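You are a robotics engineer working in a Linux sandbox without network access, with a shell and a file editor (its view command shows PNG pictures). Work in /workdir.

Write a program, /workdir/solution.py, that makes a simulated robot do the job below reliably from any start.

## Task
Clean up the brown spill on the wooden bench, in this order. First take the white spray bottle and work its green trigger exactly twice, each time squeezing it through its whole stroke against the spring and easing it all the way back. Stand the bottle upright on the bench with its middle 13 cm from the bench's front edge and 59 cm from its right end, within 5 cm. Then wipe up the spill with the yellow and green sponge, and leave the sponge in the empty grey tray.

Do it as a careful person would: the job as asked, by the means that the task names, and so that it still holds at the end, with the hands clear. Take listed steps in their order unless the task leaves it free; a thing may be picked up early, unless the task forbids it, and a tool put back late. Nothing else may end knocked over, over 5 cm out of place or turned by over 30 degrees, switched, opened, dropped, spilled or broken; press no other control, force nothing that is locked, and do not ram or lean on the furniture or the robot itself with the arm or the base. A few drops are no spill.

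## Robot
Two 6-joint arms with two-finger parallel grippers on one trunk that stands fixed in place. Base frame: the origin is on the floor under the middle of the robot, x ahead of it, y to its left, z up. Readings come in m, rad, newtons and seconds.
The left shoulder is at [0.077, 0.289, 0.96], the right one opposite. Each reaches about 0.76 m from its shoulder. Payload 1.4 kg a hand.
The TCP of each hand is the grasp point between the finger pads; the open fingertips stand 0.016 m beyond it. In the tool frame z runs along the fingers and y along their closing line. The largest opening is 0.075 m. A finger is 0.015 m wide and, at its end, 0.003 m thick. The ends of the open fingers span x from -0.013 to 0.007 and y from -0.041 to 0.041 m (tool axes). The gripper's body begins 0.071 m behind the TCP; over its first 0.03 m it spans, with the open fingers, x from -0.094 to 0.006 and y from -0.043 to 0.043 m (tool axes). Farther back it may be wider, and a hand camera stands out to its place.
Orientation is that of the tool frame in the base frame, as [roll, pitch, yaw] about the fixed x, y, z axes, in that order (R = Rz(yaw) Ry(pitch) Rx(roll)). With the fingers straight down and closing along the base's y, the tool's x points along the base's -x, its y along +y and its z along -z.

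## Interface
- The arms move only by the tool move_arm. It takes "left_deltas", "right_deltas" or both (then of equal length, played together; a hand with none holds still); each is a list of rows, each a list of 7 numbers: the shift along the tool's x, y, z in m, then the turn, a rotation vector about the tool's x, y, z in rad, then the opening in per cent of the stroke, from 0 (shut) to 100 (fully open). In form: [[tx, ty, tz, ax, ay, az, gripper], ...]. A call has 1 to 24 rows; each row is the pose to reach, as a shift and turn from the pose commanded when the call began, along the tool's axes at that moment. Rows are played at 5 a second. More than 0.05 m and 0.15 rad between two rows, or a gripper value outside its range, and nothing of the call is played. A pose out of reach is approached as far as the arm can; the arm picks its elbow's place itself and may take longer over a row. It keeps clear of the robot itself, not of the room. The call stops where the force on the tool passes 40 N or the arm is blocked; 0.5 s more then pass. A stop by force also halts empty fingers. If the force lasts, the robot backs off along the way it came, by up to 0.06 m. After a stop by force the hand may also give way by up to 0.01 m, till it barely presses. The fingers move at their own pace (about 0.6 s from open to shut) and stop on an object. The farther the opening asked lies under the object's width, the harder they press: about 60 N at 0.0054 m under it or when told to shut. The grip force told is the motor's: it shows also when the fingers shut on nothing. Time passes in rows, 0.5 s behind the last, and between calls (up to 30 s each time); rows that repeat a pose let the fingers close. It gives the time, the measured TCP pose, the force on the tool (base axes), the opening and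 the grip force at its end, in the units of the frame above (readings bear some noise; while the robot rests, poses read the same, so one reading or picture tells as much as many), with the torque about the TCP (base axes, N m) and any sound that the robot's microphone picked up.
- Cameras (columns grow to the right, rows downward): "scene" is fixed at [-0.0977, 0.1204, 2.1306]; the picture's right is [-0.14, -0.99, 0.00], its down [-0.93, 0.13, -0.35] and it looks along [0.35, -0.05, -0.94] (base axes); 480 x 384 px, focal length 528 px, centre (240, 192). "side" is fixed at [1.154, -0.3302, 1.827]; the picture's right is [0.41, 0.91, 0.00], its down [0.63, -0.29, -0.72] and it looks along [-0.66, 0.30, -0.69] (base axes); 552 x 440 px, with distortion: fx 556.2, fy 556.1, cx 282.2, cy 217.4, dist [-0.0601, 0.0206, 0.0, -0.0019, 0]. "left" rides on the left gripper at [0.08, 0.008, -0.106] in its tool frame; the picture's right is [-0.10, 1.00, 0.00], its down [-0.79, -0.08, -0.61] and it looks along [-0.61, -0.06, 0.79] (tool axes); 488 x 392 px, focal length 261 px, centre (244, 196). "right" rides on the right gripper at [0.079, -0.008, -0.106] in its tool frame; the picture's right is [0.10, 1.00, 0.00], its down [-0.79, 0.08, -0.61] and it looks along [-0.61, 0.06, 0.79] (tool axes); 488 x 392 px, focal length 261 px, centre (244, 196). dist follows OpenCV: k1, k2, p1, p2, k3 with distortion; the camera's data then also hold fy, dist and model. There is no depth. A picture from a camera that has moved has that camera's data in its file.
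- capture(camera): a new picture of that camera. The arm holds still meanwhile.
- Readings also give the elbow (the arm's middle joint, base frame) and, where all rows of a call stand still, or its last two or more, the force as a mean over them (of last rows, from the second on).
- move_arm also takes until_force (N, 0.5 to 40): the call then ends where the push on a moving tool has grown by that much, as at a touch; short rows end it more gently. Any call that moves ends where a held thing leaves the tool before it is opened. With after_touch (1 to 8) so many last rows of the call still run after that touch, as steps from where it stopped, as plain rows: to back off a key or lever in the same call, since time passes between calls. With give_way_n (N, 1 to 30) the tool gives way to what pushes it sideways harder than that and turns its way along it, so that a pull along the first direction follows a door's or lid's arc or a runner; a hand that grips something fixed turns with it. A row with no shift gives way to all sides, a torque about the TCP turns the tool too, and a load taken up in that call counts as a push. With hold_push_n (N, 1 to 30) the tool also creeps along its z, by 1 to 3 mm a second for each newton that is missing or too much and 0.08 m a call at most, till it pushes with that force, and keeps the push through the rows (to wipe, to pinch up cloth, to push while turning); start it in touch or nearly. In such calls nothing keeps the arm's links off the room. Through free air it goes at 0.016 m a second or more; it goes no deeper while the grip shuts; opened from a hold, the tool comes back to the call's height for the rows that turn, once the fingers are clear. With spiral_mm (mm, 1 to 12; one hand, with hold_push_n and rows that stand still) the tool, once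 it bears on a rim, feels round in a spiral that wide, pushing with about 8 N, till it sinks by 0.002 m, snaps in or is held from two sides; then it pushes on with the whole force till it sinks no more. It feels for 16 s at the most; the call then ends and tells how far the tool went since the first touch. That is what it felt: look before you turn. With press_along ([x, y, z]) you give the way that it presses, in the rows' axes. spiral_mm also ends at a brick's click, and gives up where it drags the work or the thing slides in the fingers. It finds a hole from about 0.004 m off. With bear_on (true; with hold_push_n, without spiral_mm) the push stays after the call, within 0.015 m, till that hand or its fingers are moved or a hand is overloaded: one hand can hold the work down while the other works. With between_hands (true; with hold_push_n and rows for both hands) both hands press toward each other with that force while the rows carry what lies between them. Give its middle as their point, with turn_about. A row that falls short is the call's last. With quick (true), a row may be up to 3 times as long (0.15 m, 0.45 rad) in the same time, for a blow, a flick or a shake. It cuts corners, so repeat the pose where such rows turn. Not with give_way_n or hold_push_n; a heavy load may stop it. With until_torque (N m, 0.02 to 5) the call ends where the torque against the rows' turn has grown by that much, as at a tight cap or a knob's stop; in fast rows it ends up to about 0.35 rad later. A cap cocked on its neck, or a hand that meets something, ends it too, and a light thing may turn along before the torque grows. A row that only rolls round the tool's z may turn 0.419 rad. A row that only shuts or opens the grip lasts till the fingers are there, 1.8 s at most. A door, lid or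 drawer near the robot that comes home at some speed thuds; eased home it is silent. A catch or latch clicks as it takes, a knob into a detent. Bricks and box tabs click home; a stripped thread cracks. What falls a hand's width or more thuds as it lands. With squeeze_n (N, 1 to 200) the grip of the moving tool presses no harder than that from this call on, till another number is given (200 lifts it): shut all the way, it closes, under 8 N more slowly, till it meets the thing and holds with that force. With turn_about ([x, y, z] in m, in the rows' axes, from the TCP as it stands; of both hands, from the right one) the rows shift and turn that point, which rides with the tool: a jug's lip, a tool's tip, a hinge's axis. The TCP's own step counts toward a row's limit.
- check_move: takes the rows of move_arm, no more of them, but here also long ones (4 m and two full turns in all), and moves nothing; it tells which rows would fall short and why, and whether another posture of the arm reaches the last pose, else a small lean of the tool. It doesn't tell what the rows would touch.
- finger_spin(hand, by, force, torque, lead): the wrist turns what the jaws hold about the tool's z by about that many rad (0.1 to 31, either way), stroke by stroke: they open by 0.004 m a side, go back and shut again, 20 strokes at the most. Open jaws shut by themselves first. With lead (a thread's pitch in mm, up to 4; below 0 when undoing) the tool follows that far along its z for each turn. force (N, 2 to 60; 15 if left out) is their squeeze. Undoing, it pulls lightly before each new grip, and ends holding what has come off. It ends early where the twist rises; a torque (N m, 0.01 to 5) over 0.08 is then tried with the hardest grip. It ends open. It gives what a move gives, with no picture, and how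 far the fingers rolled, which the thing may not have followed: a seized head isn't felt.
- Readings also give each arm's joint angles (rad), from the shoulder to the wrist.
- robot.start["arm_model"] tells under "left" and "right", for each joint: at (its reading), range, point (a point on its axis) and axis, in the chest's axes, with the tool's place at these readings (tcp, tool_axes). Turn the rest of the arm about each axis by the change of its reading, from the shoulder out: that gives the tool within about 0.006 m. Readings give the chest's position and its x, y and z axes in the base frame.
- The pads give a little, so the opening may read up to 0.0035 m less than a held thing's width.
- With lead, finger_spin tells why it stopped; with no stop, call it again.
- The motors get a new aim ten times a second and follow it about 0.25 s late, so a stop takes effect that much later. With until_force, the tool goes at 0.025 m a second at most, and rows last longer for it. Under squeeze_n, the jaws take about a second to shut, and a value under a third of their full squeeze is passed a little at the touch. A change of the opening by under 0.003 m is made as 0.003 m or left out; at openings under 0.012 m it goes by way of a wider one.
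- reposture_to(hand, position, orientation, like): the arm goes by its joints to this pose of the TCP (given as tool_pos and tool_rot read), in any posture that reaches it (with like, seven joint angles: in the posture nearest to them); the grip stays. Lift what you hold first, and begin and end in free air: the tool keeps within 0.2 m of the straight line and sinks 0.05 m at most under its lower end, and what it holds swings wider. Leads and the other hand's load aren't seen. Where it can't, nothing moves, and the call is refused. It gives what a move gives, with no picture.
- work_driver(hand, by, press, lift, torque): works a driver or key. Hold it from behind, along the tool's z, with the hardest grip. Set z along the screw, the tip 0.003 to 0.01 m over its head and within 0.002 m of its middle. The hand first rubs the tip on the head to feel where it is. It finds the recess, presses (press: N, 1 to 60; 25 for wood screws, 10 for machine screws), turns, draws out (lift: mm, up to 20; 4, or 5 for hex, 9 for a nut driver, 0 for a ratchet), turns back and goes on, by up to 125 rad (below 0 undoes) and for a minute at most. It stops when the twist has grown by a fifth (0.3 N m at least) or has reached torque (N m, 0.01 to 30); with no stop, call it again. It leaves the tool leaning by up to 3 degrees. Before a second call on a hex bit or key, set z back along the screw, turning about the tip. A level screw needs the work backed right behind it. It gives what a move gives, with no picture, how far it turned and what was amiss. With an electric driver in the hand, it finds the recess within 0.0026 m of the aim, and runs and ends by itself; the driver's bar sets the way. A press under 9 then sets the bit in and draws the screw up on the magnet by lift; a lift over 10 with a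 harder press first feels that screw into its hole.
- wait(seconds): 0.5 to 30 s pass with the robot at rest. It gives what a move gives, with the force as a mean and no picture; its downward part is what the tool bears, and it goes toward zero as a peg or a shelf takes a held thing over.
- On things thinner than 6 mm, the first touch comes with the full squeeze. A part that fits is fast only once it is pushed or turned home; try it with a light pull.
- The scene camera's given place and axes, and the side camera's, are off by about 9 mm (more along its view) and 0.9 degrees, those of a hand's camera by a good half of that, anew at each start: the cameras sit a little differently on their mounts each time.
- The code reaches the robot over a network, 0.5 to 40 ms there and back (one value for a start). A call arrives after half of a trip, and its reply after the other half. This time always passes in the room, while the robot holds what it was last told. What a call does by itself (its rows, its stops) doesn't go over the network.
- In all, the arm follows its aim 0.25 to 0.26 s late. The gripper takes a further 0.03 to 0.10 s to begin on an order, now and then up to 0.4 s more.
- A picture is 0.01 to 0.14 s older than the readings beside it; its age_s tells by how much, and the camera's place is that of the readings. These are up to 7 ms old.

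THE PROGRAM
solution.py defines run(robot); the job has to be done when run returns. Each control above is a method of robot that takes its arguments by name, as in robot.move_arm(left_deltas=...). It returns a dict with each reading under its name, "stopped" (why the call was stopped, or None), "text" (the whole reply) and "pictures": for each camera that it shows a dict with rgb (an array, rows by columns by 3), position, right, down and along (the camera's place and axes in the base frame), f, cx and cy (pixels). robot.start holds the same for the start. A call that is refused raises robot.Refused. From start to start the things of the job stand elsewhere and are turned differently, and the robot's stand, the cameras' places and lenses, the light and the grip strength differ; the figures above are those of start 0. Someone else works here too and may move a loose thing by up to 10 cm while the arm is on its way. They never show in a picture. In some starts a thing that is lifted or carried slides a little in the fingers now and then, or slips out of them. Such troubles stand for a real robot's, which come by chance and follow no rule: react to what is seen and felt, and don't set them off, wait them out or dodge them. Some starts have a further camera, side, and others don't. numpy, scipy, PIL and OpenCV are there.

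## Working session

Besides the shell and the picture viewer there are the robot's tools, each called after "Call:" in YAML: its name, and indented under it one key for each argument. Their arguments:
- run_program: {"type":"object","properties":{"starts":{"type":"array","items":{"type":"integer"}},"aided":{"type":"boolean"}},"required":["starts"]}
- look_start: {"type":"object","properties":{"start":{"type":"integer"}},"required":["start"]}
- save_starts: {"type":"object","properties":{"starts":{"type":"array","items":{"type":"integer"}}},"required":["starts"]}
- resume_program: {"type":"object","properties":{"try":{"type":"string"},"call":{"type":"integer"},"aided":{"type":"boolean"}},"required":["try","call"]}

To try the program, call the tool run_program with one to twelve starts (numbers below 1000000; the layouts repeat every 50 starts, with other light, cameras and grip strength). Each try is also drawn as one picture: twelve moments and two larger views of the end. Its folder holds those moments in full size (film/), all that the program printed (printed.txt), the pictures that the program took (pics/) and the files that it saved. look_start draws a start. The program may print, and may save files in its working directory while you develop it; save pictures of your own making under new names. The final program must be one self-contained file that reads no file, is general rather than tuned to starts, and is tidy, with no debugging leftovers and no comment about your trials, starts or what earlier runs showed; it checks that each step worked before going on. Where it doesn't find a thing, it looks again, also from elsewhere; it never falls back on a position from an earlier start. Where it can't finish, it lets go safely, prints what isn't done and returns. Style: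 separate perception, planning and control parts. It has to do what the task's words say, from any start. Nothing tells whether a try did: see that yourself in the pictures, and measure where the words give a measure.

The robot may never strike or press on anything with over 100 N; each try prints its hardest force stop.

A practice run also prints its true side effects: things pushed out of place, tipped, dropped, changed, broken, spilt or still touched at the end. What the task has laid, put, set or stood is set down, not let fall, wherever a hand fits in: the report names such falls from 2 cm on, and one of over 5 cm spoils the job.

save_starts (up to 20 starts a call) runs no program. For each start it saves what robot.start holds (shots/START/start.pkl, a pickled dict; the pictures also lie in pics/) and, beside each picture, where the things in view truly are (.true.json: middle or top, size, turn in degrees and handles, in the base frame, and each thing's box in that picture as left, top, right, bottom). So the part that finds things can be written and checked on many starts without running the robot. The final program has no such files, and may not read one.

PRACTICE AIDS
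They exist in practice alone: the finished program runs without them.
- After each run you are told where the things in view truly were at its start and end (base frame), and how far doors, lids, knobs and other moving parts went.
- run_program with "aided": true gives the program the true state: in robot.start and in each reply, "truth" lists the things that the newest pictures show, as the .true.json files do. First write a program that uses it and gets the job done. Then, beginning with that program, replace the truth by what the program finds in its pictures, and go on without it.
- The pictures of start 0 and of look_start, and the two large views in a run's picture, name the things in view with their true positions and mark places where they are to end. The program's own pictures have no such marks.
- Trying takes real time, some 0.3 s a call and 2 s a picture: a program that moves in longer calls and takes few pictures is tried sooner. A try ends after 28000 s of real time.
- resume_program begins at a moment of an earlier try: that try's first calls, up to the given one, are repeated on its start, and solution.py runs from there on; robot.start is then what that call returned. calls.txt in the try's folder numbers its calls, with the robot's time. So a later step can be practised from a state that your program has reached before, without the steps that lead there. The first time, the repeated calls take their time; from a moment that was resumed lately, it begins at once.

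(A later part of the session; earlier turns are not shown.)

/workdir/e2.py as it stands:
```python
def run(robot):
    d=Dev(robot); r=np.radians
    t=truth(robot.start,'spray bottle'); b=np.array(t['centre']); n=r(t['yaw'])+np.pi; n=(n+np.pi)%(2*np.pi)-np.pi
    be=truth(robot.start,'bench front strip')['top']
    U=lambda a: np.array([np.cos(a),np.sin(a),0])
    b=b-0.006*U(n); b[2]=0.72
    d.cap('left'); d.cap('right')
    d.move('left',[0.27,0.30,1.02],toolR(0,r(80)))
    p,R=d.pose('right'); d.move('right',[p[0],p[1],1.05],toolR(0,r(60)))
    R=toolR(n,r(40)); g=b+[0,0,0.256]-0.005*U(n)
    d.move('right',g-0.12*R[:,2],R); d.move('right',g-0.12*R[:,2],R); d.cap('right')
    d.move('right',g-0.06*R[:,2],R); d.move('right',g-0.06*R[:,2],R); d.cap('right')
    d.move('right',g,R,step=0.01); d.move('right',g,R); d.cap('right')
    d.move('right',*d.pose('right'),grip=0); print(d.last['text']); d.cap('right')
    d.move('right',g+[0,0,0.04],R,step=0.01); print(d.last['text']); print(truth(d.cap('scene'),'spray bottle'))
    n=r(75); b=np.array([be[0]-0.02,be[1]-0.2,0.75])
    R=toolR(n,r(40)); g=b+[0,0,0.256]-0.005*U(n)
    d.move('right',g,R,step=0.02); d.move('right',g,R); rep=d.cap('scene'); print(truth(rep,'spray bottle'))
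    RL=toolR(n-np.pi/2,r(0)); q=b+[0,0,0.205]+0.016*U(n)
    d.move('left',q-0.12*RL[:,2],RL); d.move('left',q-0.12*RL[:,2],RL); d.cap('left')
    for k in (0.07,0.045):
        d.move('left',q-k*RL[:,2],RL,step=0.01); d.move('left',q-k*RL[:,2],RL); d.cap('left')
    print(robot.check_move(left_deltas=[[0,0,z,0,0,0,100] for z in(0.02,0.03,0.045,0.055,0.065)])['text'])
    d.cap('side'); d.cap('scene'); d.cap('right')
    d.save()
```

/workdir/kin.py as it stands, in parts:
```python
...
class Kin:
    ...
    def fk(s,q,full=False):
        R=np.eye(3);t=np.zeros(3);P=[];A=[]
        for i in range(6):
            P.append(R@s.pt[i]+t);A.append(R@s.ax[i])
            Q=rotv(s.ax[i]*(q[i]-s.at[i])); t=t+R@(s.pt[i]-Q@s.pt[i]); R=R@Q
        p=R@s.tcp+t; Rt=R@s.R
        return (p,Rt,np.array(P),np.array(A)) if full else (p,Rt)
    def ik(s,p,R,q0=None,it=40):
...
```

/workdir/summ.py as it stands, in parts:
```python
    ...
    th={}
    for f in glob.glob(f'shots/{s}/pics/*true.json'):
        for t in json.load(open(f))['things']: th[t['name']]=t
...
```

```bash
cd /workdir; cat > an3.py <<'E'
import pickle; from kin import *
np.set_printoptions(suppress=True,precision=1,linewidth=200)
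for s in (8,4,16):
  am,rec=pickle.load(open(f'runs/006_start{s}/rec.pkl','rb'))
  K={h:Kin(am[h],np.array([0,0,0.96])) for h in am}
  X=[];Y=[];prev=None;LD=[]
  for tag,h,c,m,q,F,T,a,mf in rec:
    k=K[h]; q=np.array(q)[k.idx]; qm=k.ik(*m,q); qc=k.ik(*c,q)
    p,R,P,A=k.fk(q,True); Jv=np.cross(A,p-P); tau=Jv@np.array(mf or F)+A@np.array(T)
    if qc is None or qm is None: continue
    if s==8 and (tag!='small' or len(X)<24): print(tag,'fkerr',(p-m[0])*1e3,'dq mrad',(qm-qc)*1e3,'tau*100',tau*100,'g',-Jv[:,2]*100,'dp',(m[0]-c[0])*1e3, 'creep',np.abs(np.array(a)[k.idx]-q).max().round(3))
    X.append(qm-qc);Y.append(tau)
    if tag=='load': LD.append((qm-qc,-Jv[:,2],tau))
  X=np.array(X);Y=np.array(Y)
  print('K',(X*Y).sum(0)/(X*X).sum(0))
  D,G,T=map(np.array,zip(*LD)); print('mrad per m lever',(D*G).sum(0)/(G*G).sum(0)*1e3,'N',(T*G).sum(0)/(G*G).sum(0))
E
python3 an3.py
```

```text
free fkerr [-0.3 -0.  -0.1] dq mrad [ 4.5  6.2 -9.6 10.2  6.7  5.7] tau*100 [ -3.7 -24.9 -92.8 -59.2  -2.4  -0.5] g [ 0.  28.4 35.1  9.9  4.3 -0. ] dp [-0.2 -0.5  0.3] creep 0.002
free fkerr [-0.2 -0.4  0.2] dq mrad [ -6.6 -11.1  14.9  -8.9  -7.   -7.9] tau*100 [ -3.1  64.2 159.6  99.1   1.7  -0.5] g [ 0.  30.4 35.  10.7  0.5 -0. ] dp [-1.3  1.5 -0.9] creep 0.004
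free fkerr [-0.2  0.1 -0.5] dq mrad [ 0.   7.1 -7.   6.2 10.7 12.1] tau*100 [ -25.7  -37.3 -108.4  -65.1    5.4   -4.4] g [ 0.  30.3 36.2 11.8  4.2 -0. ] dp [ 0.7  1.2 -0.8] creep 0.002
free fkerr [-0.3  0.  -0. ] dq mrad [-1.3  1.2 -1.8  8.2  1.3 -8. ] tau*100 [ 10.1 -31.5 -95.3 -49.8 -10.5  -0.4] g [ 0.  23.1 40.3 15.6  4.7  0. ] dp [-0.8  0.6 -0.9] creep 0.005
free fkerr [-0.2 -0.1 -0. ] dq mrad [ -6.7  -6.1  14.1 -10.4 -10.8  -5.7] tau*100 [-40.3  42.   97.8  48.2  17.4  -8.2] g [ 0.  24.2 39.8 15.6 -2.2 -0. ] dp [-0.2  0.4 -2.7] creep 0.002
free fkerr [0.  0.1 0.2] dq mrad [ -4.3  -4.8  13.7 -11.5   4.   -1.2] tau*100 [ 24.4  47.8 122.1  65.8 -14.9   7.6] g [ 0.  26.1 39.6 15.9  0.1  0. ] dp [ 0.2  1.9 -2.4] creep 0.002
free fkerr [-0.3 -0.3 -0.5] dq mrad [ -9.9  -7.7  -6.7   7.4 -10.8  -8.1] tau*100 [-32.7 -58.8 -87.7 -33.   21.  -11.9] g [ 0.  28.8 42.6 17.4 -1.8 -0. ] dp [-0.3  1.8  3.6] creep 0.002
free fkerr [-0.  -0.1 -0.3] dq mrad [ -5.2  -8.6  20.4 -11.6 -10.7  -6.1] tau*100 [-51.7  58.9 102.7  37.9  15.4  -7.9] g [ 0.  24.4 40.8 16.2 -4.6  0. ] dp [-0.8  0.5 -4.9] creep 0.0
free fkerr [0.2 0.1 0.2] dq mrad [  3.1 -10.2   1.2  10.9   9.4   9. ] tau*100 [ 34.2 -22.2 -53.  -21.6 -20.1  14. ] g [ 0.  27.7 43.7 18.7  2.1 -0. ] dp [-2.6  0.4  0.1] creep 0.0
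free fkerr [-0.   0.1  0. ] dq mrad [-2.8 -6.7 13.1 -8.5  4.7  8.5] tau*100 [  7.8  62.3 143.3  85.1   5.3   8.8] g [ 0.  30.5 35.2 10.5  3.6 -0. ] dp [-0.8  1.4 -1.9] creep 0.003
free fkerr [-0.3  0.5  0. ] dq mrad [ 4.2  8.1 -7.8  9.1  7.2 -6.2] tau*100 [  -6.7  -35.6 -130.7  -79.1    7.9   -9.6] g [ 0.  28.6 40.4 15.3  5.4  0. ] dp [ 0.9 -0.  -0.9] creep 0.005
free fkerr [-0.2 -0.5 -0.5] dq mrad [  5.7   4.4 -10.7   5.8   0.6  -7.7] tau*100 [ 26.9 -38.8 -82.  -36.7 -14.9   0.7] g [ 0.  22.5 43.6 18.7  2.2  0. ] dp [ 0.4 -1.   2.6] creep 0.002
small fkerr [-0.1  0.1 -0.3] dq mrad [-1.4 -2.8 -6.1 10.7 -3.4 -7.9] tau*100 [ 15.6 -31.2 -48.5 -14.4 -13.8   4.4] g [ 0.  22.8 43.7 18.7  2.2  0. ] dp [-0.9 -0.   1.4] creep 0.002
small fkerr [ 0.   0.  -0.3] dq mrad [-3.3 -3.7 -2.5  8.6 -6.3 -8. ] tau*100 [-14.5 -38.2 -51.6 -12.5  -1.6   4.3] g [ 0.  23.2 43.7 18.7  2.2  0. ] dp [-1.1  0.1  0.5] creep 0.002
small fkerr [-0.2 -0.1 -0.2] dq mrad [-1.6  8.4 -6.6 -7.4 -3.  -7.6] tau*100 [-12.8 -24.  -87.5 -48.5  14.7  -6.7] g [ 0.  23.  43.8 18.8  2.1  0. ] dp [1.9 0.7 2.4] creep 0.001
small fkerr [0.2 0.4 0.5] dq mrad [ 3.4  3.9 -9.1 -5.9  1.6 -7. ] tau*100 [ 19.3 -34.2 -84.6 -47.5  -6.5  -9.3] g [ 0.  22.6 43.7 18.8  2.   0.1] dp [ 1.4 -0.1  4.2] creep 0.0
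small fkerr [-0.1 -0.1 -0.5] dq mrad [-2.4  2.1 -6.2  6.1 -4.5 -7.2] tau*100 [ 16.  -40.5 -57.8 -15.9 -16.1   4.7] g [ 0.  22.8 43.7 18.7  2.2  0. ] dp [-0.   0.3  1.2] creep 0.002
small fkerr [-0.   0.1 -0. ] dq mrad [-3.9  0.3 -2.2  7.  -5.9 -6.7] tau*100 [ 12.3 -22.4 -13.3   4.2 -14.4   2.8] g [ 0.  23.2 43.7 18.7  2.2  0. ] dp [-0.5  0.4 -0.3] creep 0.002
small fkerr [-0.5 -0.3 -0.6] dq mrad [ -2.9  10.9  -5.6 -10.3  -4.4  -6.1] tau*100 [ -1.7 -14.5 -60.2 -36.8   4.1  -8.2] g [ 0.  23.  43.7 18.7  2.1  0. ] dp [2.3 0.9 2. ] creep 0.002
small fkerr [-0.  -0.1  0.1] dq mrad [-0.9  4.  -7.5 -5.2 -0.7 -4.8] tau*100 [ 15.5 -20.3 -61.3 -36.3  -3.4  -6. ] g [ 0.  22.5 43.7 18.8  2.1  0.1] dp [1.3 0.6 3.4] creep 0.0
small fkerr [-0.  -0.1 -0.3] dq mrad [-1.7 -0.9 -5.6  9.8 -3.8 -5.5] tau*100 [-20.9 -26.  -21.   -4.5   5.2  -2.1] g [ 0.  22.8 43.6 18.7  2.2  0. ] dp [-0.7 -0.   0.9] creep 0.0
small fkerr [-0.   0.  -0.7] dq mrad [ -7.5   1.2  -2.7  10.3 -10.4  -7.2] tau*100 [-1.2 -9.7 13.5 16.6 -5.7  3. ] g [ 0.  23.2 43.7 18.6  2.3 -0. ] dp [-0.8  0.7 -0.8] creep 0.002
small fkerr [ 0.2 -0.  -0.5] dq mrad [-4.9  4.1 -4.2 -5.  -4.5 -4.7] tau*100 [ -0.7 -22.9 -68.1 -35.3   2.8  -4.2] g [ 0.  23.  43.7 18.7  2.1  0. ] dp [1.1 1.1 1.9] creep 0.0
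small fkerr [ 0.1 -0.2 -0.1] dq mrad [-1.2  4.5 -6.9 -7.9 -0.1 -4.3] tau*100 [ 21.5 -26.6 -67.5 -39.6  -8.1  -6. ] g [ 0.  22.6 43.7 18.8  2.1  0. ] dp [1.6 0.8 3.5] creep 0.0
free fkerr [ 0.2 -0.   0.1] dq mrad [ 4.3  1.1 -3.1  4.9  6.7  1.3] tau*100 [   9.4  -32.  -100.9  -62.2  -13.4   -3.6] g [ 0.  23.5 29.8  5.6  3.  -0. ] dp [-0.4  0.5  0.2] creep 0.002
free fkerr [0.4 0.1 0.1] dq mrad [ -1.6 -13.9  10.5  -7.   10.2   8. ] tau*100 [ 70.   64.8 167.9 128.9  24.4  26.9] g [-0.  37.3 26.8  2.5  9.6  0. ] dp [-1.7 -1.8  1.6] creep 0.001
free fkerr [-0.1  0.  -0.1] dq mrad [-6.  -4.2 -6.2  6.5 -8.1 -7.3] tau*100 [-36.2 -58.3 -43.1 -10.7  -3.   -3.7] g [-0.  41.8 31.5  6.3  8.7  0. ] dp [ 0.6 -1.5  4. ] creep 0.002
grip fkerr [-0.1 -0.   0.1] dq mrad [ -6.   -3.8  -2.2 -18.6  -3.6 -17. ] tau*100 [-47.5 -68.3 -77.  -39.5   6.1 -14.7] g [-0.  42.3 32.   6.8  8.5  0.2] dp [ 5.5 -2.   3.9] creep 0.002
lift fkerr [ 0.  -0.2 -0.5] dq mrad [ -4.   -3.3  28.  -39.2   4.6 -16.5] tau*100 [101.  179.  257.8 113.7  -7.7   1.5] g [-0.  42.  31.8  6.6  8.5  0.1] dp [ 3.2 -2.4 -5.3] creep 0.002
lift fkerr [-0.   0.1  0.3] dq mrad [ -2.5   6.6  35.5 -24.2  21.2 -16.4] tau*100 [ 69.7 245.7 295.7 115.6  20.1   1. ] g [-0.  41.7 31.2  6.   8.4  0. ] dp [ -0.4  -4.4 -14.2] creep 0.002
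lift fkerr [0.1 0.1 0.6] dq mrad [ -2.6  21.2  38.3  -6.2  36.5 -15.9] tau*100 [ 84.7 316.2 358.6 137.7  30.6  -2.4] g [-0.  41.4 30.5  5.3  8.3 -0.1] dp [ -3.4  -6.9 -23.4] creep 0.002
lift fkerr [ 0.2 -0.2  0.2] dq mrad [ -2.1  29.1  35.5   6.4  50.2 -11.8] tau*100 [ 73.2 365.8 391.9 148.1  52.2   1.5] g [-0.  41.3 30.1  4.9  8.1 -0.2] dp [ -4.4  -8.7 -27.6] creep 0.002
lift fkerr [-0.1  0.  -0.4] dq mrad [ -2.5  28.   38.8   4.   50.4 -13.3] tau*100 [ 85.3 383.2 411.5 157.9  53.6   4.4] g [-0.  41.3 30.1  4.9  8.1 -0.2] dp [ -3.8  -8.9 -28. ] creep 0.002
lift fkerr [0.2 0.  0.4] dq mrad [ -2.   25.2  40.    2.   51.9 -11.9] tau*100 [ 80.1 361.6 377.5 140.4  52.6  -1.8] g [-0.  41.4 30.1  5.   8.1 -0.2] dp [ -3.1  -8.8 -27.2] creep 0.002
lift fkerr [-0.2  0.2 -0. ] dq mrad [ -2.5  22.4  45.6  -0.2  51.7 -12.5] tau*100 [ 82.1 368.4 387.4 149.9  54.1   1.2] g [-0.  41.4 29.9  5.   8.1 -0.2] dp [ -3.   -9.  -27.5] creep 0.0
lift fkerr [-0.2  0.3 -0.4] dq mrad [ -2.6  24.3  38.    5.6  51.7 -12.7] tau*100 [ 77.1 358.6 370.1 145.3  56.1   2. ] g [-0.  41.5 29.7  5.   8.1 -0.2] dp [ -2.1  -9.  -26.2] creep 0.0
lift fkerr [0.1 0.2 0. ] dq mrad [ -2.7  23.8  39.2   5.1  51.6 -12.9] tau*100 [ 54.  323.1 303.6 104.4  52.8  -6.1] g [-0.  41.6 29.4  5.   8.1 -0.2] dp [ -1.5  -9.  -26.2] creep 0.0
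lift fkerr [-0.3 -0.1  0.1] dq mrad [ -2.7  21.2  45.8  -0.6  50.1 -12.5] tau*100 [ 84.4 370.  361.5 140.8  56.5  -3.7] g [-0.  41.6 29.1  5.   8.1 -0.2] dp [ -0.8  -8.7 -26.5] creep 0.0
load fkerr [-0.1  0.4 -0.2] dq mrad [ -4.   53.3  19.7  74.8  26.5 -12.6] tau*100 [-60.6 259.7 125.  -45.6  49.  -24.4] g [-0.  39.1 36.5 11.4  3.1 -0.2] dp [-11.9  -8.1 -39.1] creep 0.002
load fkerr [ 0.1  0.2 -0.4] dq mrad [ 5.6 20.4 42.1  2.7 73.8  0. ] tau*100 [106.3 348.4 383.7 153.8  52.    1.1] g [-0.  39.6 29.9  5.4  7.7 -0.2] dp [ -2.1  -8.7 -27. ] creep 0.0
load fkerr [ 0.2 -0.1 -0.1] dq mrad [ 1.9 23.1 33.5  1.8 78.8 -7.6] tau*100 [103.4 354.  360.  147.3  66.    2.9] g [-0.  39.4 28.1  4.6  7.9 -0.1] dp [  1.1 -10.8 -25.2] creep 0.001
load fkerr [0.3 0.3 0.4] dq mrad [-0.2 50.6 23.8 81.3 -1.  -1.3] tau*100 [-23.8 244.9 122.7 -28.3   4.5  -5.5] g [-0.  40.8 37.4 12.5 -0.3  0. ] dp [-13.5  -4.9 -41.7] creep 0.002
load fkerr [-0.2  0.  -0.4] dq mrad [ 6.1 29.6 28.6 69.4  4.2  7.1] tau*100 [ 34.9 331.4 393.7 183.4 -12.1   6.2] g [-0.  41.9 37.3 13.   0.3 -0. ] dp [-13.1  -2.  -33.5] creep 0.001
load fkerr [ 0.3 -0.5  0.1] dq mrad [ 4.4 22.9 48.  26.1 60.7  0.3] tau*100 [ 74.8 315.6 319.4 122.6  32.8  -1.8] g [-0.  41.8 33.3  8.8  5.9 -0.2] dp [ -6.4  -7.9 -32.2] creep 0.0
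load fkerr [ 0.2  0.4 -0.1] dq mrad [ 2.4 18.7 45.9  5.1 71.1 -2.1] tau*100 [ 80.1 375.5 402.3 189.9  71.2   8. ] g [-0.  40.5 29.1  5.8  7.5 -0.2] dp [ -0.5  -9.6 -27.1] creep 0.0
load fkerr [ 0.1 -0.1 -0.2] dq mrad [  3.8  29.4  28.7 -17.2  73.2   0.8] tau*100 [ 20.6 298.9 225.6  38.8  69.7 -17.2] g [-0.  39.6 27.8  5.2  7.9 -0.1] dp [  7.9  -8.3 -24.6] creep 0.002
load fkerr [-0.5 -0.2 -0.4] dq mrad [-1.  58.9 23.   5.1 57.6 -9.8] tau*100 [-137.3  209.4  -23.8 -186.1   71.5  -53.3] g [-0.  39.2 28.   5.   7.9 -0.2] dp [  8.3  -8.  -34.5] creep 0.0
load fkerr [-0.4  0.3  0.2] dq mrad [ -1.7  63.4   9.2  47.1  44.7 -11.1] tau*100 [-115.9  216.4   10.1 -136.    73.6  -42.3] g [-0.  39.8 32.4  8.4  6.1 -0.3] dp [  1.4  -7.7 -35.6] creep 0.002
load fkerr [ 0.1  0.1 -0.1] dq mrad [ 3.2 32.7 35.4 -0.8 78.2 -9.3] tau*100 [115.4 430.9 440.5 213.9  77.3  14.3] g [-0.  40.5 27.7  4.9  7.8 -0.1] dp [  3.7 -10.1 -29.5] creep 0.003
load fkerr [ 0.  -0.4 -0.2] dq mrad [ 2.4 58.6 18.  13.8 65.1 -9. ] tau*100 [-145.9  200.6  -51.6 -194.4   76.6  -51.7] g [-0.  39.7 29.2  4.9  7.8 -0.2] dp [  3.8  -8.4 -34.7] creep 0.002
load fkerr [-0.2 -0.  -0.1] dq mrad [ -4.6  19.6  47.5  30.4 -68.2   6.3] tau*100 [-86.3 346.6 407.8 172.2 -43.7  -7.8] g [-0.  37.9 32.3  7.9 -6.3  0.2] dp [-11.1   3.5 -30.4] creep 0.0
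load fkerr [ 0.1 -0.2 -0.1] dq mrad [ 5.3 26.4 43.1 60.5 27.8  1.5] tau*100 [ 48.3 371.  451.9 206.2   6.3   0.6] g [-0.  40.8 36.9 12.3  2.2 -0.1] dp [-13.7  -4.1 -36.2] creep 0.0
K [29.  74.4 89.   2.1  8.8  6.7]
mrad per m lever [   nan   90.3   98.5  442.2  922.5 3219.8] N [ nan  7.7  7.9  7.3  8.8 92.4]
K [ 18.1  74.4 104.7  19.5   8.7  11.2]
mrad per m lever [   nan  100.9   68.9  602.3  998.1 3852.9] N [ nan  8.1  8.7  9.9  9.3 71.8]
K [46.2 79.4 92.8 20.3  8.3  9.6]
mrad per m lever [   nan   89.   108.   570.   927.3 2440.6] N [ nan  8.1  8.8 10.2  8.8 32.1]/workdir/an3.py:16: RuntimeWarning: invalid value encountered in divide
  D,G,T=map(np.array,zip(*LD)); print('mrad per m lever',(D*G).sum(0)/(G*G).sum(0)*1e3,'N',(T*G).sum(0)/(G*G).sum(0))
```

```bash
cd /workdir; cat > tips.py <<'E'
import pickle,cv2,numpy as np
from kin import *
np.set_printoptions(suppress=True,precision=4,linewidth=200)
ims=[];acc={'left':[],'right':[]}
for s in range(60):
    d=pickle.load(open(f'shots/{s}/start.pkl','rb'))
    for c,p in d['pictures'].items():
        if s<50 and ('dist' in p or c in acc and p['rgb'].shape!=(392,488,3)) and c!='side': print(s,c,p['rgb'].shape,p.get('dist'),p.get('model'))
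    if s<12: print(s,d['pictures']['side'].get('model'),d['pictures']['side'].get('dist'),d['pictures']['side']['f'])
    for h in acc:
        p=d['pictures'][h]; R=Rot.from_euler('xyz',d[h+'_tool_rot']).as_matrix()
        if s<3: print(h,R.T@(p['position']-d[h+'_tool_pos']),R.T@p['right'],R.T@p['along'])
        acc[h].append(p['rgb'])
        if s<12: ims.append(cv2.resize(p['rgb'][140:220,130:350,::-1],None,fx=2,fy=2,interpolation=cv2.INTER_CUBIC))
cv2.imwrite('v/a.png',np.vstack([np.hstack(ims[i:i+4]) for i in range(0,len(ims),4)]))
E
python3 tips.py
```

```text
0 radial [-0.0601  0.0206  0.     -0.0019  0.    ] 556.2
left [ 0.08    0.0089 -0.1068] [-0.0964  0.9953 -0.    ] [-0.6086 -0.0589  0.7913]
right [ 0.0804 -0.008  -0.1056] [ 0.0979  0.9952 -0.0002] [-0.6084  0.06    0.7913]
1 radial [-0.0601  0.0206  0.     -0.0019  0.    ] 556.2
left [ 0.0793  0.0087 -0.1067] [-0.0976  0.9952 -0.0001] [-0.6094 -0.0596  0.7906]
right [ 0.0805 -0.0078 -0.1053] [0.0968 0.9953 0.0002] [-0.6083  0.059   0.7915]
2 radial [-0.0601  0.0206  0.     -0.0019  0.    ] 531.0
left [ 0.0791  0.0071 -0.1069] [-0.0979  0.9952 -0.0021] [-0.6099 -0.0582  0.7903]
right [ 0.0786 -0.0073 -0.1051] [ 0.098   0.9952 -0.0018] [-0.6099  0.0614  0.7902]
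3 radial [-0.0601  0.0206  0.     -0.0019  0.    ] 556.2
4 radial [-0.0601  0.0206  0.     -0.0019  0.    ] 556.2
5 radial [-0.0601  0.0206  0.     -0.0019  0.    ] 552.6
6 radial [-0.0601  0.0206  0.     -0.0019  0.    ] 458.4
7 radial [-0.0601  0.0206  0.     -0.0019  0.    ] 556.2
8 radial [-0.0601  0.0206  0.     -0.0019  0.    ] 509.1
9 radial [-0.0601  0.0206  0.     -0.0019  0.    ] 556.2
10 radial [-0.0601  0.0206  0.     -0.0019  0.    ] 556.2
11 radial [-0.0601  0.0206  0.     -0.0019  0.    ] 453.4
```

View /workdir/v/a.png

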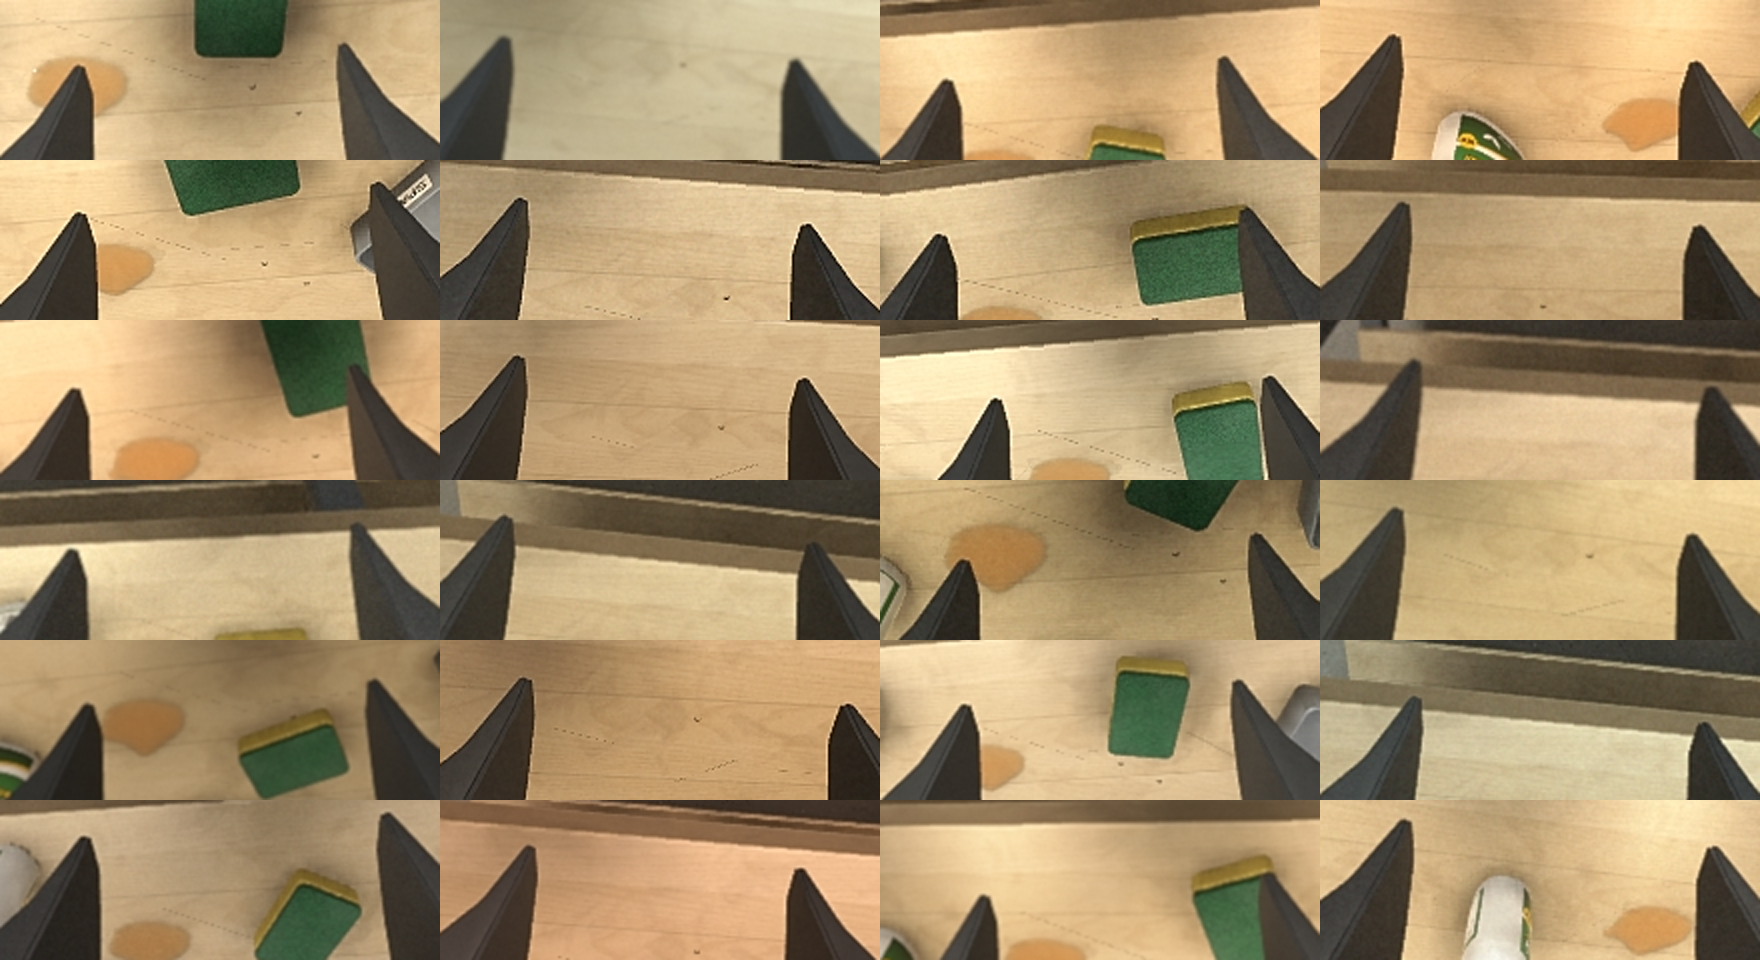

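```bash
cd /workdir; cat > tips2.py <<'E'
import pickle,cv2,numpy as np
from kin import *
np.set_printoptions(suppress=True,precision=4,linewidth=200)
def tip(v,near):
    x0,y0=int(near[0])-28,int(near[1])-24
    w=cv2.resize(v[y0:y0+60,x0:x0+56].astype(np.float32),None,fx=4,fy=4,interpolation=cv2.INTER_LINEAR)
    lo,hi=np.percentile(w,5),np.median(w[:100])
    dark=(w<(lo+hi)/2).astype(np.uint8)
    n,lab,st,_=cv2.connectedComponentsWithStats(dark)
    k=1+np.argmax(st[1:,4]); m=lab==k; top=st[k,1]
    if top<4 or top+st[k,3]<240: return None
    ys,xs=np.nonzero(m[top:top+16]); wid=m[top+40].sum()/4 if top<199 else 0
    if not 6<wid<16: return None
    return np.array([x0+(xs.mean()+0.5)/4,y0+top/4,wid])
for h in('left','right'):
    T=[];C=[]
    for s in range(60):
        d=pickle.load(open(f'shots/{s}/start.pkl','rb')); p=d['pictures'][h]
        R=Rot.from_euler('xyz',d[h+'_tool_rot']).as_matrix()
        v=p['rgb'].max(2)
        a=tip(v,(170,174) if h=='left' else (166,160)); b=tip(v,(310,163) if h=='left' else (310,173))
        if a is None or b is None: continue
        T.append(np.r_[a,b]); C.append(np.r_[R.T@(p['position']-d[h+'_tool_pos']),R.T@p['right'],R.T@p['down'],R.T@p['along']])
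    T=np.array(T);C=np.array(C); print(h,len(T),T.mean(0),T.std(0),'\n',C.mean(0),'\n',C.std(0))
    print('sep',np.hypot(T[:,3]-T[:,0],T[:,4]-T[:,1]).std(),'ang',np.degrees(np.arctan2(T[:,4]-T[:,1],T[:,3]-T[:,0])).std())
    c=C.mean(0); Rc=c[3:].reshape(3,3)
    for k in(0,3):
        ray=np.array([(T[:,k].mean()-244)/260.6,(T[:,k+1].mean()-196)/260.6,1])@Rc
        print(c[:3]+ray*(0.016-c[2])/ray[2])
    print(np.corrcoef(np.c_[T[:,0]+T[:,3],T[:,1]+T[:,4],C[:,:3]].T)[:2])
L=pickle.load(open('runs/005_start8/log.pkl','rb'))
for t,r in L:
    if 'right_tool_pos' in r: last=r
    if t=='cap_right':
        p=r['pictures']['right']; R=Rot.from_euler('xyz',last['right_tool_rot']).as_matrix(); print(R.T@(p['position']-last['right_tool_pos']),R.T@p['along'],p['age_s'])
E
python3 tips2.py
```

```text
left 33 [173.3566 172.8409  14.7879 315.9814 159.9394  13.6818] [5.5207 6.3478 0.519  9.1401 6.4977 0.938 ] 
 [ 0.0794  0.0081 -0.1068 -0.0977  0.9952  0.     -0.787  -0.0773 -0.6121 -0.6092 -0.0598  0.7907] 
 [0.0007 0.0007 0.0002 0.0011 0.0001 0.0012 0.0006 0.0012 0.0007 0.0007 0.0011 0.0006]
sep 8.193798609021835 ang 1.1630588810352878
[ 0.0049 -0.0388  0.016 ]
[0.0054 0.0398 0.016 ]
[[ 1.     -0.1325 -0.075  -0.2258 -0.2749]
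 [-0.1325  1.     -0.0861  0.1194 -0.1436]]
right 54 [170.5334 161.1343  13.8889 315.4299 173.6389  14.3472] [5.9053 6.1745 0.8132 6.2815 6.1055 1.1185] 
 [ 0.0797 -0.0076 -0.1054  0.0975  0.9952 -0.0001 -0.787   0.077  -0.6121 -0.6091  0.0598  0.7908] 
 [0.0008 0.0007 0.0003 0.0009 0.0001 0.001  0.0006 0.0009 0.0008 0.0008 0.0011 0.0006]
sep 5.21182010494579 ang 0.3337880111565955
[ 0.0058 -0.0398  0.016 ]
[0.0056 0.0393 0.016 ]
[[ 1.      0.0987 -0.26   -0.2141  0.073 ]
 [ 0.0987  1.     -0.329   0.0768 -0.3093]]Traceback (most recent call last):
  File "/workdir/tips2.py", line 35, in <module>
    p=r['pictures']['right']; R=Rot.from_euler('xyz',last['right_tool_rot']).as_matrix(); print(R.T@(p['position']-last['right_tool_pos']),R.T@p['along'],p['age_s'])
                                                     ^^^^
NameError: name 'last' is not defined. Did you mean: 'list'?
```

```bash
mkdir -p /workdir/src; cd /workdir/src; cat > a_head.py <<'E'
"""Clean up a spill on a bench: spray twice, stand the bottle aside, wipe, put the sponge in the tray.

The right hand holds the bottle by its head while the left hand pinches the trigger against the
collar. The left hand then wipes. Things are located by fitting their shapes to the pictures of
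the hand cameras, always once more from close by before they are touched.

Parts: geometry, perception, planning, control, the job.
"""

import itertools
from dataclasses import dataclass

import cv2
import numpy as np
from scipy.spatial.transform import Rotation

BENCH_Z = 0.72
GOAL_FROM_FRONT = 0.13
GOAL_FROM_RIGHT = 0.59
STROKES = 2
MAX_OPENING = 0.075
UP = np.array([0.0, 0.0, 1.0])
rad = np.radians


class Trouble(Exception):
    """A step cannot be finished."""


# ======================================================================================
# Geometry
# ======================================================================================


def norm(vector):
    return float(np.linalg.norm(vector))


def wrap(angle, period=2 * np.pi):
    return (angle + period / 2) % period - period / 2


def along(heading):
    """The level unit vector with this heading."""
    return np.array([np.cos(heading), np.sin(heading), 0.0])


def heading_of(vector):
    return float(np.arctan2(vector[1], vector[0]))


def on_bench(point, height=0.0):
    return np.array([point[0], point[1], BENCH_Z + height])


def turn(rotation_vector):
    return cv2.Rodrigues(np.asarray(rotation_vector, float))[0]


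def turn_vector(matrix):
    return Rotation.from_matrix(matrix).as_rotvec()


@dataclass(frozen=True, eq=False)
class Pose:
    """A place and an orientation; the columns of R are the frame's axes."""

    p: np.ndarray
    R: np.ndarray

    @staticmethod
    def upright(point, heading):
        """A thing that stands at this point with its x axis along the heading."""
        return Pose(np.asarray(point, float), turn(heading * UP))

    @staticmethod
    def tool(point, heading, dip):
        """A hand whose fingers point along the heading, dip below level and close level."""
        z = along(heading) * np.cos(dip) - UP * np.sin(dip)
        y = along(heading + np.pi / 2)
        return Pose(np.asarray(point, float), np.column_stack([np.cross(y, z), y, z]))

    def __matmul__(self, other):
        return Pose(self.p + self.R @ other.p, self.R @ other.R)

    def inverse(self):
        return Pose(-self.R.T @ self.p, self.R.T)

    def apply(self, points):
        return np.asarray(points) @ self.R.T + self.p

    def shifted(self, shift):
        return Pose(self.p + shift, self.R)

    def backed(self, distance):
        """Drawn back along its own z axis."""
        return self.shifted(-distance * self.R[:, 2])

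    def towards(self, other, share):
        swing = turn(share * turn_vector(other.R @ self.R.T))
        return Pose(self.p + share * (other.p - self.p), swing @ self.R)

    def gap(self, other):
        """Distance and angle to another pose."""
        return norm(other.p - self.p), norm(turn_vector(other.R @ self.R.T))

    @property
    def heading(self):
        return heading_of(self.R[:, 0])

    @property
    def lean(self):
        return float(np.arccos(np.clip(self.R[2, 2], -1, 1)))


E
cat > b_see.py <<'E'
# ======================================================================================
# Perception
# ======================================================================================


class View:
    """A picture with its camera, whose axes are the picture's right, down and along."""

    def __init__(self, picture, pose=None):
        self.rgb = np.asarray(picture["rgb"], np.float32)
        self.pose = pose or self.given_pose(picture)
        self.focal = np.array([picture["f"], picture.get("fy", picture["f"])])
        self.centre = np.array([picture["cx"], picture["cy"]]) - 0.5
        self.size = np.array(self.rgb.shape[1::-1])
        self.hidden = np.zeros(self.rgb.shape[:2], np.float32)
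        if "dist" in picture:
            lens = np.diag([*self.focal, 1.0])
            lens[:2, 2] = self.centre
            self.rgb = cv2.undistort(self.rgb, lens, np.asarray(picture["dist"], float))

    @staticmethod
    def given_pose(picture):
        axes = np.column_stack([picture["right"], picture["down"], picture["along"]])
        return Pose(np.array(picture["position"], float), Rotation.from_matrix(axes).as_matrix())

    def project(self, points):
        local = (np.asarray(points) - self.pose.p) @ self.pose.R
        return local[..., :2] / np.maximum(local[..., 2:], 0.01) * self.focal + self.centre

    def rays(self, pixels):
        flat = (np.asarray(pixels, float) - self.centre) / self.focal
        return np.concatenate([flat, np.ones_like(flat[..., :1])], -1) @ self.pose.R.T

    def at_height(self, pixel, z):
        """Where this pixel's ray meets a level plane, or None."""
        ray = self.rays(pixel)
        reach = (z - self.pose.p[2]) / ray[2]
        return self.pose.p + reach * ray if 0.03 < reach < 2.5 else None

    def pixels_per_metre(self, point):
        return self.focal[0] / max((point - self.pose.p) @ self.pose.R[:, 2], 0.03)

    def green(self):
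        red, green, blue = cv2.split(self.rgb)
        return ramp((green - np.maximum(red, blue)) / (green + 20), 0.10, 0.24)


def ramp(values, low, high):
    return np.clip((values - low) / (high - low), 0, 1).astype(np.float32)


def blur(image, sigma):
    return cv2.GaussianBlur(image, (0, 0), sigma)


def blobs(mask, least_area):
    """Centre and area of each connected patch, the largest first."""
    _, _, stats, centres = cv2.connectedComponentsWithStats(mask.astype(np.uint8))
    found = [(c, a) for c, a in zip(centres[1:], stats[1:, cv2.CC_STAT_AREA]) if a >= least_area]
    return sorted(found, key=lambda blob: -blob[1])


# ---- Shapes: convex parts, which are coloured (1) or only hide what is behind them (0) ----


@dataclass
class Part:
    corners: np.ndarray
    coloured: int

    def far_to_near(self, eye):
        return [self]


@dataclass
class Split:
    """Two groups of parts with a plane between them, which settles which hides the other."""

    normal: tuple
    offset: float
    behind: object
    ahead: object

    def far_to_near(self, eye):
        order = (self.behind, self.ahead)
        far, near = order if eye @ self.normal > self.offset else order[::-1]
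        return far.far_to_near(eye) + near.far_to_near(eye)


def slab(profile, width, coloured):
    """A profile in x and z, drawn out along y."""
    corners = [(x, y, z) for x, z in profile for y in (-width / 2, width / 2)]
    return Part(np.array(corners), coloured)


def prism(outline, bottom, top, coloured):
    return Part(np.array([(x, y, z) for x, y in outline for z in (bottom, top)]), coloured)


def rounded_outline(length, width, radius):
    angles = np.repeat(np.arange(4) * np.pi / 2, 5) + np.tile(np.linspace(0, np.pi / 2, 5), 4)
    quarters = np.repeat([(1, 1), (-1, 1), (-1, -1), (1, -1)], 5, axis=0)
    inner = np.array([length / 2 - radius, width / 2 - radius])
    return quarters * inner + radius * np.column_stack([np.cos(angles), np.sin(angles)])


def cylinder(radius, bottom, top, coloured):
    return prism(rounded_outline(2 * radius, 2 * radius, radius), bottom, top, coloured)


E
cat > ../calib.py <<'E'
exec(open('src/a_head.py').read()); exec(open('src/b_see.py').read())
import pickle
from scipy.optimize import least_squares
np.set_printoptions(suppress=True,precision=4,linewidth=200)
D=dict(cr=.0168,c0=.203,c1=.224,sr=.011,nr=.0142,hw=.025,hf=.049,u0=.236,u1=.245,tx=-.042,tz=.226,n1=.063,nz0=.248,nz1=.265,nw=.016,
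 ta=.043,tk=.049,tkz=.215,tt=.046,ttz=.196,th0=.008,th1=.0075,th2=.005,tw=.015)
def model(d):
    g=type('o',(),d)
    zu=lambda x:g.u0+(g.u1-g.u0)*(x-0.005)/(g.hf-0.005)
    rear=slab([(-.018,g.u0),(.005,g.u0),(.005,.27),(-.018,.27)],g.hw,0)
    front=slab([(.005,g.u0),(g.hf,g.u1),(g.hf,.27),(.005,.27)],g.hw,0)
    tail=slab([(-.018,g.u0),(-.018,.27),(-.026,.268),(-.032,.26),(g.tx,g.tz+.004),(g.tx+.005,g.tz)],g.hw,0)
    noz=slab([(g.hf,g.nz0),(g.n1,g.nz0),(g.n1,g.nz1),(g.hf,g.nz1)],g.nw,1)
    up=slab([(g.ta,zu(g.ta)),(g.ta-g.th0,zu(g.ta-g.th0)),(g.tk-g.th1,g.tkz),(g.tk,g.tkz)],g.tw,1)
    lo=slab([(g.tk-g.th1,g.tkz),(g.tk,g.tkz),(g.tt,g.ttz),(g.tt-g.th2,g.ttz)],g.tw,1)
    Z=(0,0,1);X=(1,0,0)
    stack=Split(Z,g.c0,cylinder(g.nr,.18,g.c0,0),Split(Z,g.c1,cylinder(g.cr,g.c0,g.c1,1),cylinder(g.sr,g.c1,g.u0,1)))
    k=(g.u1-g.u0)/(g.hf-.005)
    head=Split(X,.005,rear,front)
    return Split(X,g.hf,Split(X,-.018,tail,Split(X,.02,Split(Z,g.u0,stack,head),Split((-k,0,1),g.u0-k*.005,Split(Z,g.tkz,lo,up),slab([(.02,zu(.02)),(g.hf,g.u1),(g.hf,.27),(.02,.27)],g.hw,0)))),noz)
def render(m,pose,v,o,sz,ss=5):
    im=np.zeros((sz*ss,sz*ss),np.uint8)
    for p in m.far_to_near(pose.inverse().apply(v.pose.p)):
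        q=((v.project(pose.apply(p.corners))-o+0.5)*ss-0.5)*16
        cv2.fillConvexPoly(im,cv2.convexHull(np.round(q).astype(np.int32)),255*p.coloured,8,4)
    return cv2.resize(im,(sz,sz),interpolation=cv2.INTER_AREA).astype(np.float32)/255
V=[]
for f,cams,sel in [('004_start6','right',range(6)),('005_start8','left',[1,2,3]),('005_start4','left',[1,2,3]),('005_start4','right',[1,2,3]),('005_start8','right',[1,2,3])]:
    L=[r for t,r in pickle.load(open(f'runs/{f}/log.pkl','rb')) if t=='cap_'+cams]
    for i in sel:
        r=L[i]; t=[t for t in r['truth'] if t['name']=='spray bottle'][0]; n=rad(t['yaw']+180)
        v=View(r['pictures'][cams]); pose=Pose.upright(np.array(t['centre'])+[0,0,0.09]-0.006*along(n),n)
        if t['tilt']: pose=Pose.upright(np.array([t['centre'] for t in r['truth'] if 'trigger' in t['name']][0])-0.043*along(n),n)
        o=np.round(v.project(pose.p)-90).astype(int); G=cv2.copyMakeBorder(v.green(),200,200,200,200,0)[o[1]+200:o[1]+380,o[0]+200:o[0]+380]
        V.append([v,pose,o,G,np.zeros(6)])
def P(pose,x): return Pose(pose.p+x[:3],turn(x[3:])@pose.R)@Pose(np.array([0,0,-.225]),np.eye(3))
keys=list(D); d0=np.array([D[k] for k in keys]); dd=d0*0
st=np.array([.0005]*3+[.015]*3)
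for it,sg in enumerate([10,10,8,8,6,6,4,4,4,3,3,2,2,2,1.5,1.5,1.5,1,1,1,1,1,1]):
    nD=len(keys); H=np.zeros((nD+6*len(V),)*2); b=np.zeros(len(H)); m=model(dict(zip(keys,d0+dd))); E=[]
    ms=[[model(dict(zip(keys,d0+dd+s*.0004*e))) for s in(1,-1)] for e in np.eye(nD)] if sg<3 else None
    for i,(v,pose,o,G,x) in enumerate(V):
        f=lambda m,x:blur(render(m,P(pose,x),v,o,180),sg).ravel()
        r=blur(G,sg).ravel()-f(m,x); w=1/(1+(r/0.3)**2)
        J=[(f(a,x)-f(c,x))/.0008 for a,c in ms] if ms else [r*0]*nD
        J+=[(f(m,x+e*st)-f(m,x-e*st))/2/(e@st) for e in np.eye(6)]; J=np.array(J)
        idx=np.r_[:nD,nD+6*i:nD+6*i+6]; H[np.ix_(idx,idx)]+=(J*w)@J.T; b[idx]+=(J*w)@r; E.append(np.abs(r).sum()/G.sum())
    pri=np.r_[[1/.003**2]*nD,np.tile([1/.008**2]*3+[1/.08**2]*3,len(V))]*1.0
    cur=np.concatenate([dd]+[a[4] for a in V]); s=np.linalg.solve(H+np.diag(pri),b-pri*cur)
    dd+=s[:nD]
    for i,a in enumerate(V): a[4]=a[4]+s[nD+6*i:nD+6*i+6]
print(dict(zip(keys,(d0+dd).round(4).tolist()))); print(np.array(E))
ims=[]
for v,pose,o,G,x in V:
    print(x[:3]*1e3,np.degrees(x[3:]),'ray',((x[:3]@(pose.p-v.pose.p))/norm(pose.p-v.pose.p)**2).round(3))
    R=render(m,P(pose,x),v,o,180); ims.append(cv2.resize((np.dstack([R,G,R])*255).astype(np.uint8),None,fx=1.6,fy=1.6))
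cv2.imwrite('v/a.png',np.vstack([np.hstack(ims[i:i+6]) for i in range(0,18,6)]))
E
cd ..; time python3 calib.py
```

```text
{'cr': 0.0161, 'c0': 0.2056, 'c1': 0.2235, 'sr': 0.0098, 'nr': 0.016, 'hw': 0.0251, 'hf': 0.0458, 'u0': 0.2349, 'u1': 0.2476, 'tx': -0.0441, 'tz': 0.2241, 'n1': 0.0587, 'nz0': 0.2513, 'nz1': 0.2656, 'nw': 0.0138, 'ta': 0.04, 'tk': 0.0478, 'tkz': 0.2198, 'tt': 0.044, 'ttz': 0.1997, 'th0': 0.0066, 'th1': 0.007, 'th2': 0.0042, 'tw': 0.0111}
[0.3549 0.273  0.1346 0.0823 0.1097 0.0761 0.1231 0.1375 0.1481 0.1377 0.1691 0.2747 0.1781 0.0785 0.0479 0.8066 0.3637 0.1188]
[ 0.1101 -2.5871  4.1165] [ 1.9619 -0.2274 -0.444 ] ray -0.014
[-1.4685 -6.2512  4.7685] [ 2.0666 -0.2645 -1.0622] ray -0.033
[-0.5945 -1.1555  0.8706] [ 1.9699 -0.9854  2.0694] ray -0.005
[-3.444  -2.5382 -1.0545] [ 1.1937  0.6565 -5.9817] ray -0.012
[-5.5316 -0.8515 -3.9947] [ 2.9495  0.8047 -0.8531] ray -0.021
[-11.497    0.8324  -5.4403] [ 1.5646 -0.5185  5.623 ] ray -0.065
[ 3.0733 -0.7902  0.6221] [-0.2067  1.7695 -7.8372] ray 0.013
[5.9617 2.3558 0.9555] [-0.298   2.325  -7.0244] ray 0.022
[7.2852 2.9966 2.3495] [-0.5714  1.5966 -6.929 ] ray 0.032
[ 3.3181 -0.0658 11.111 ] [-2.6381  2.8886 -2.4724] ray 0.029
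[ 5.0625  0.8703 12.1899] [-3.0654  2.1882 -2.9194] ray 0.046
[ 6.9431  0.0742 13.3156] [-3.2291  3.5569  0.0928] ray 0.067
[ 4.9523  7.1855 16.1013] [ 0.0889 -1.7652  2.4138] ray -0.0
[ 5.9278  8.218  12.1946] [-0.1744 -1.7355  1.912 ] ray 0.019
[ 9.1116 11.0871  8.4425] [ 0.2541 -1.5503  2.7845] ray 0.076
[-4.2142  1.0606  5.3791] [0.875  2.2748 2.1436] ray -0.009
[-2.2504  0.4094  8.7469] [ 0.3508 -1.9837  3.5933] ray -0.017
[-5.1055  1.6379  8.8293] [-0.2939 -3.9244  3.6111] ray -0.013
real	0m12.679s
user	0m23.664s
sys	0m0.934s
```

View /workdir/v/a.png

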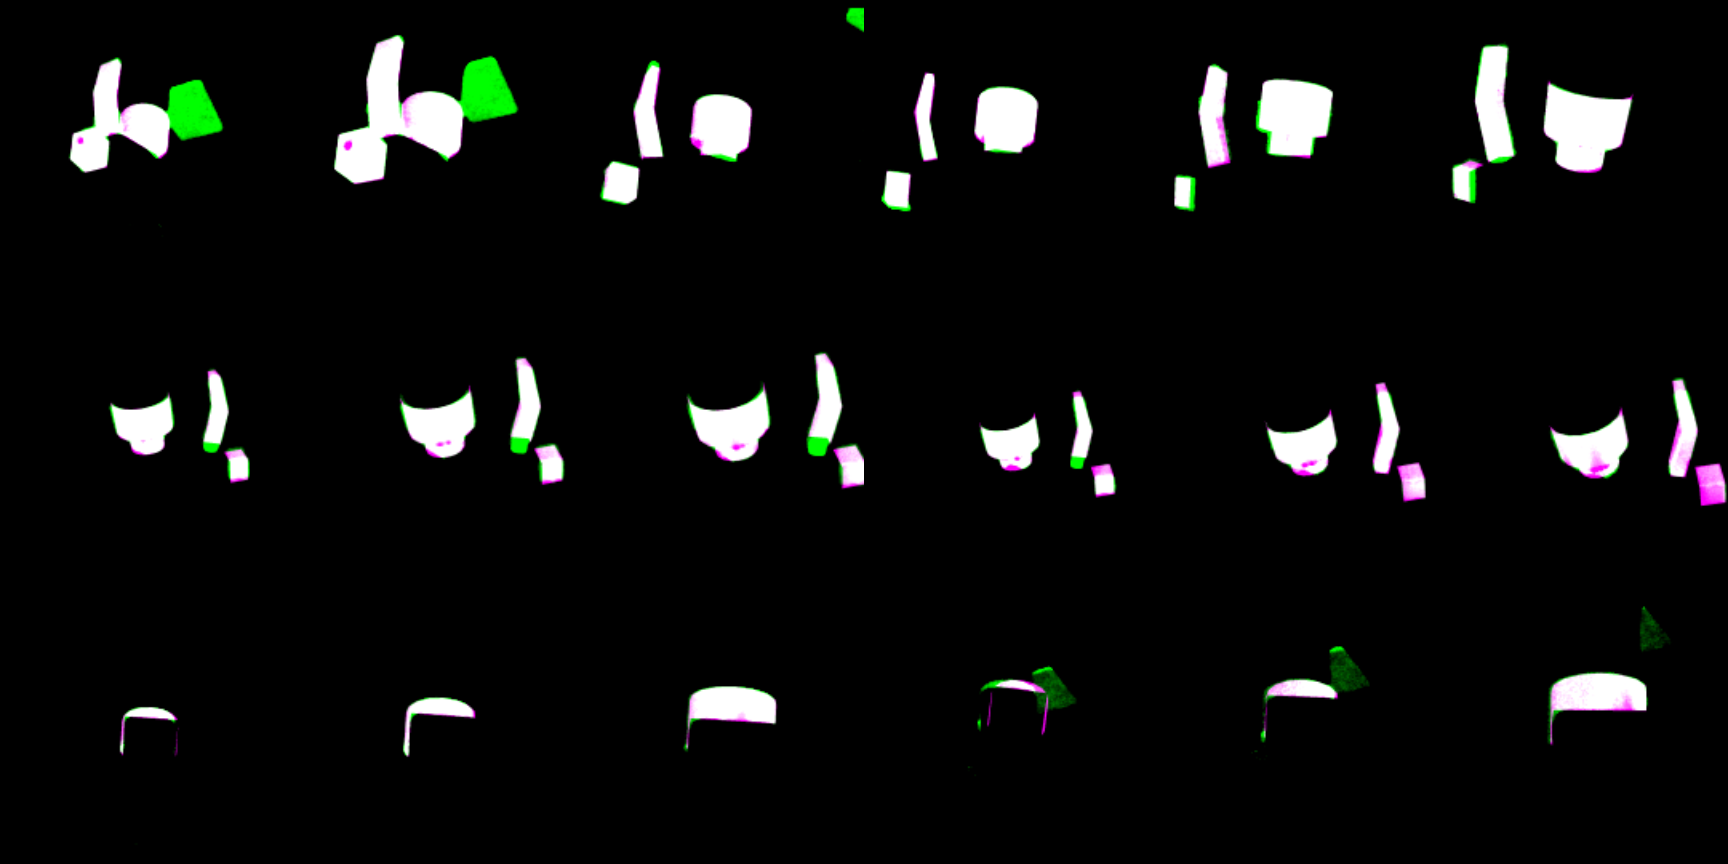

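```bash
cd /workdir; cat > col.py <<'E'
exec(open('src/a_head.py').read()); exec(open('src/b_see.py').read())
import pickle,json,glob
np.set_printoptions(suppress=True,precision=2,linewidth=200)
S={k:[] for k in('wood','sponge','spill','tray','finger','panel','floor')}; SP=[]
tiles=[]
for s in range(60):
    d=pickle.load(open(f'shots/{s}/start.pkl','rb'))
    th={t['name']:t for f in glob.glob(f'shots/{s}/pics/*true.json') for t in json.load(open(f))['things']}
    be=np.array(th['bench front strip']['top'])
    if s<48:
        v=View(d['pictures']['side' if s not in(7,) else 'scene'])
        X,Y=np.meshgrid(np.arange(0.2,-0.2,-0.003),np.arange(0.6,-0.4,-0.003),indexing='ij')
        q=v.project(np.dstack([X+be[0],Y+be[1],X*0+.72])).astype(np.float32)
        im=cv2.remap(v.rgb,q[...,0],q[...,1],cv2.INTER_LINEAR)[:,:,::-1].astype(np.uint8).copy()
        cv2.drawMarker(im,(200,67),(255,0,0),0,8); cv2.drawMarker(im,(300,67),(0,0,255),0,8); cv2.putText(im,str(s),(3,15),0,.5,(0,0,255),1)
        tiles.append(im)
cv2.imwrite('v/a.png',np.vstack([np.hstack(tiles[i:i+6]) for i in range(0,48,6)]))
E
python3 col.py
```

```text
(no output)
```

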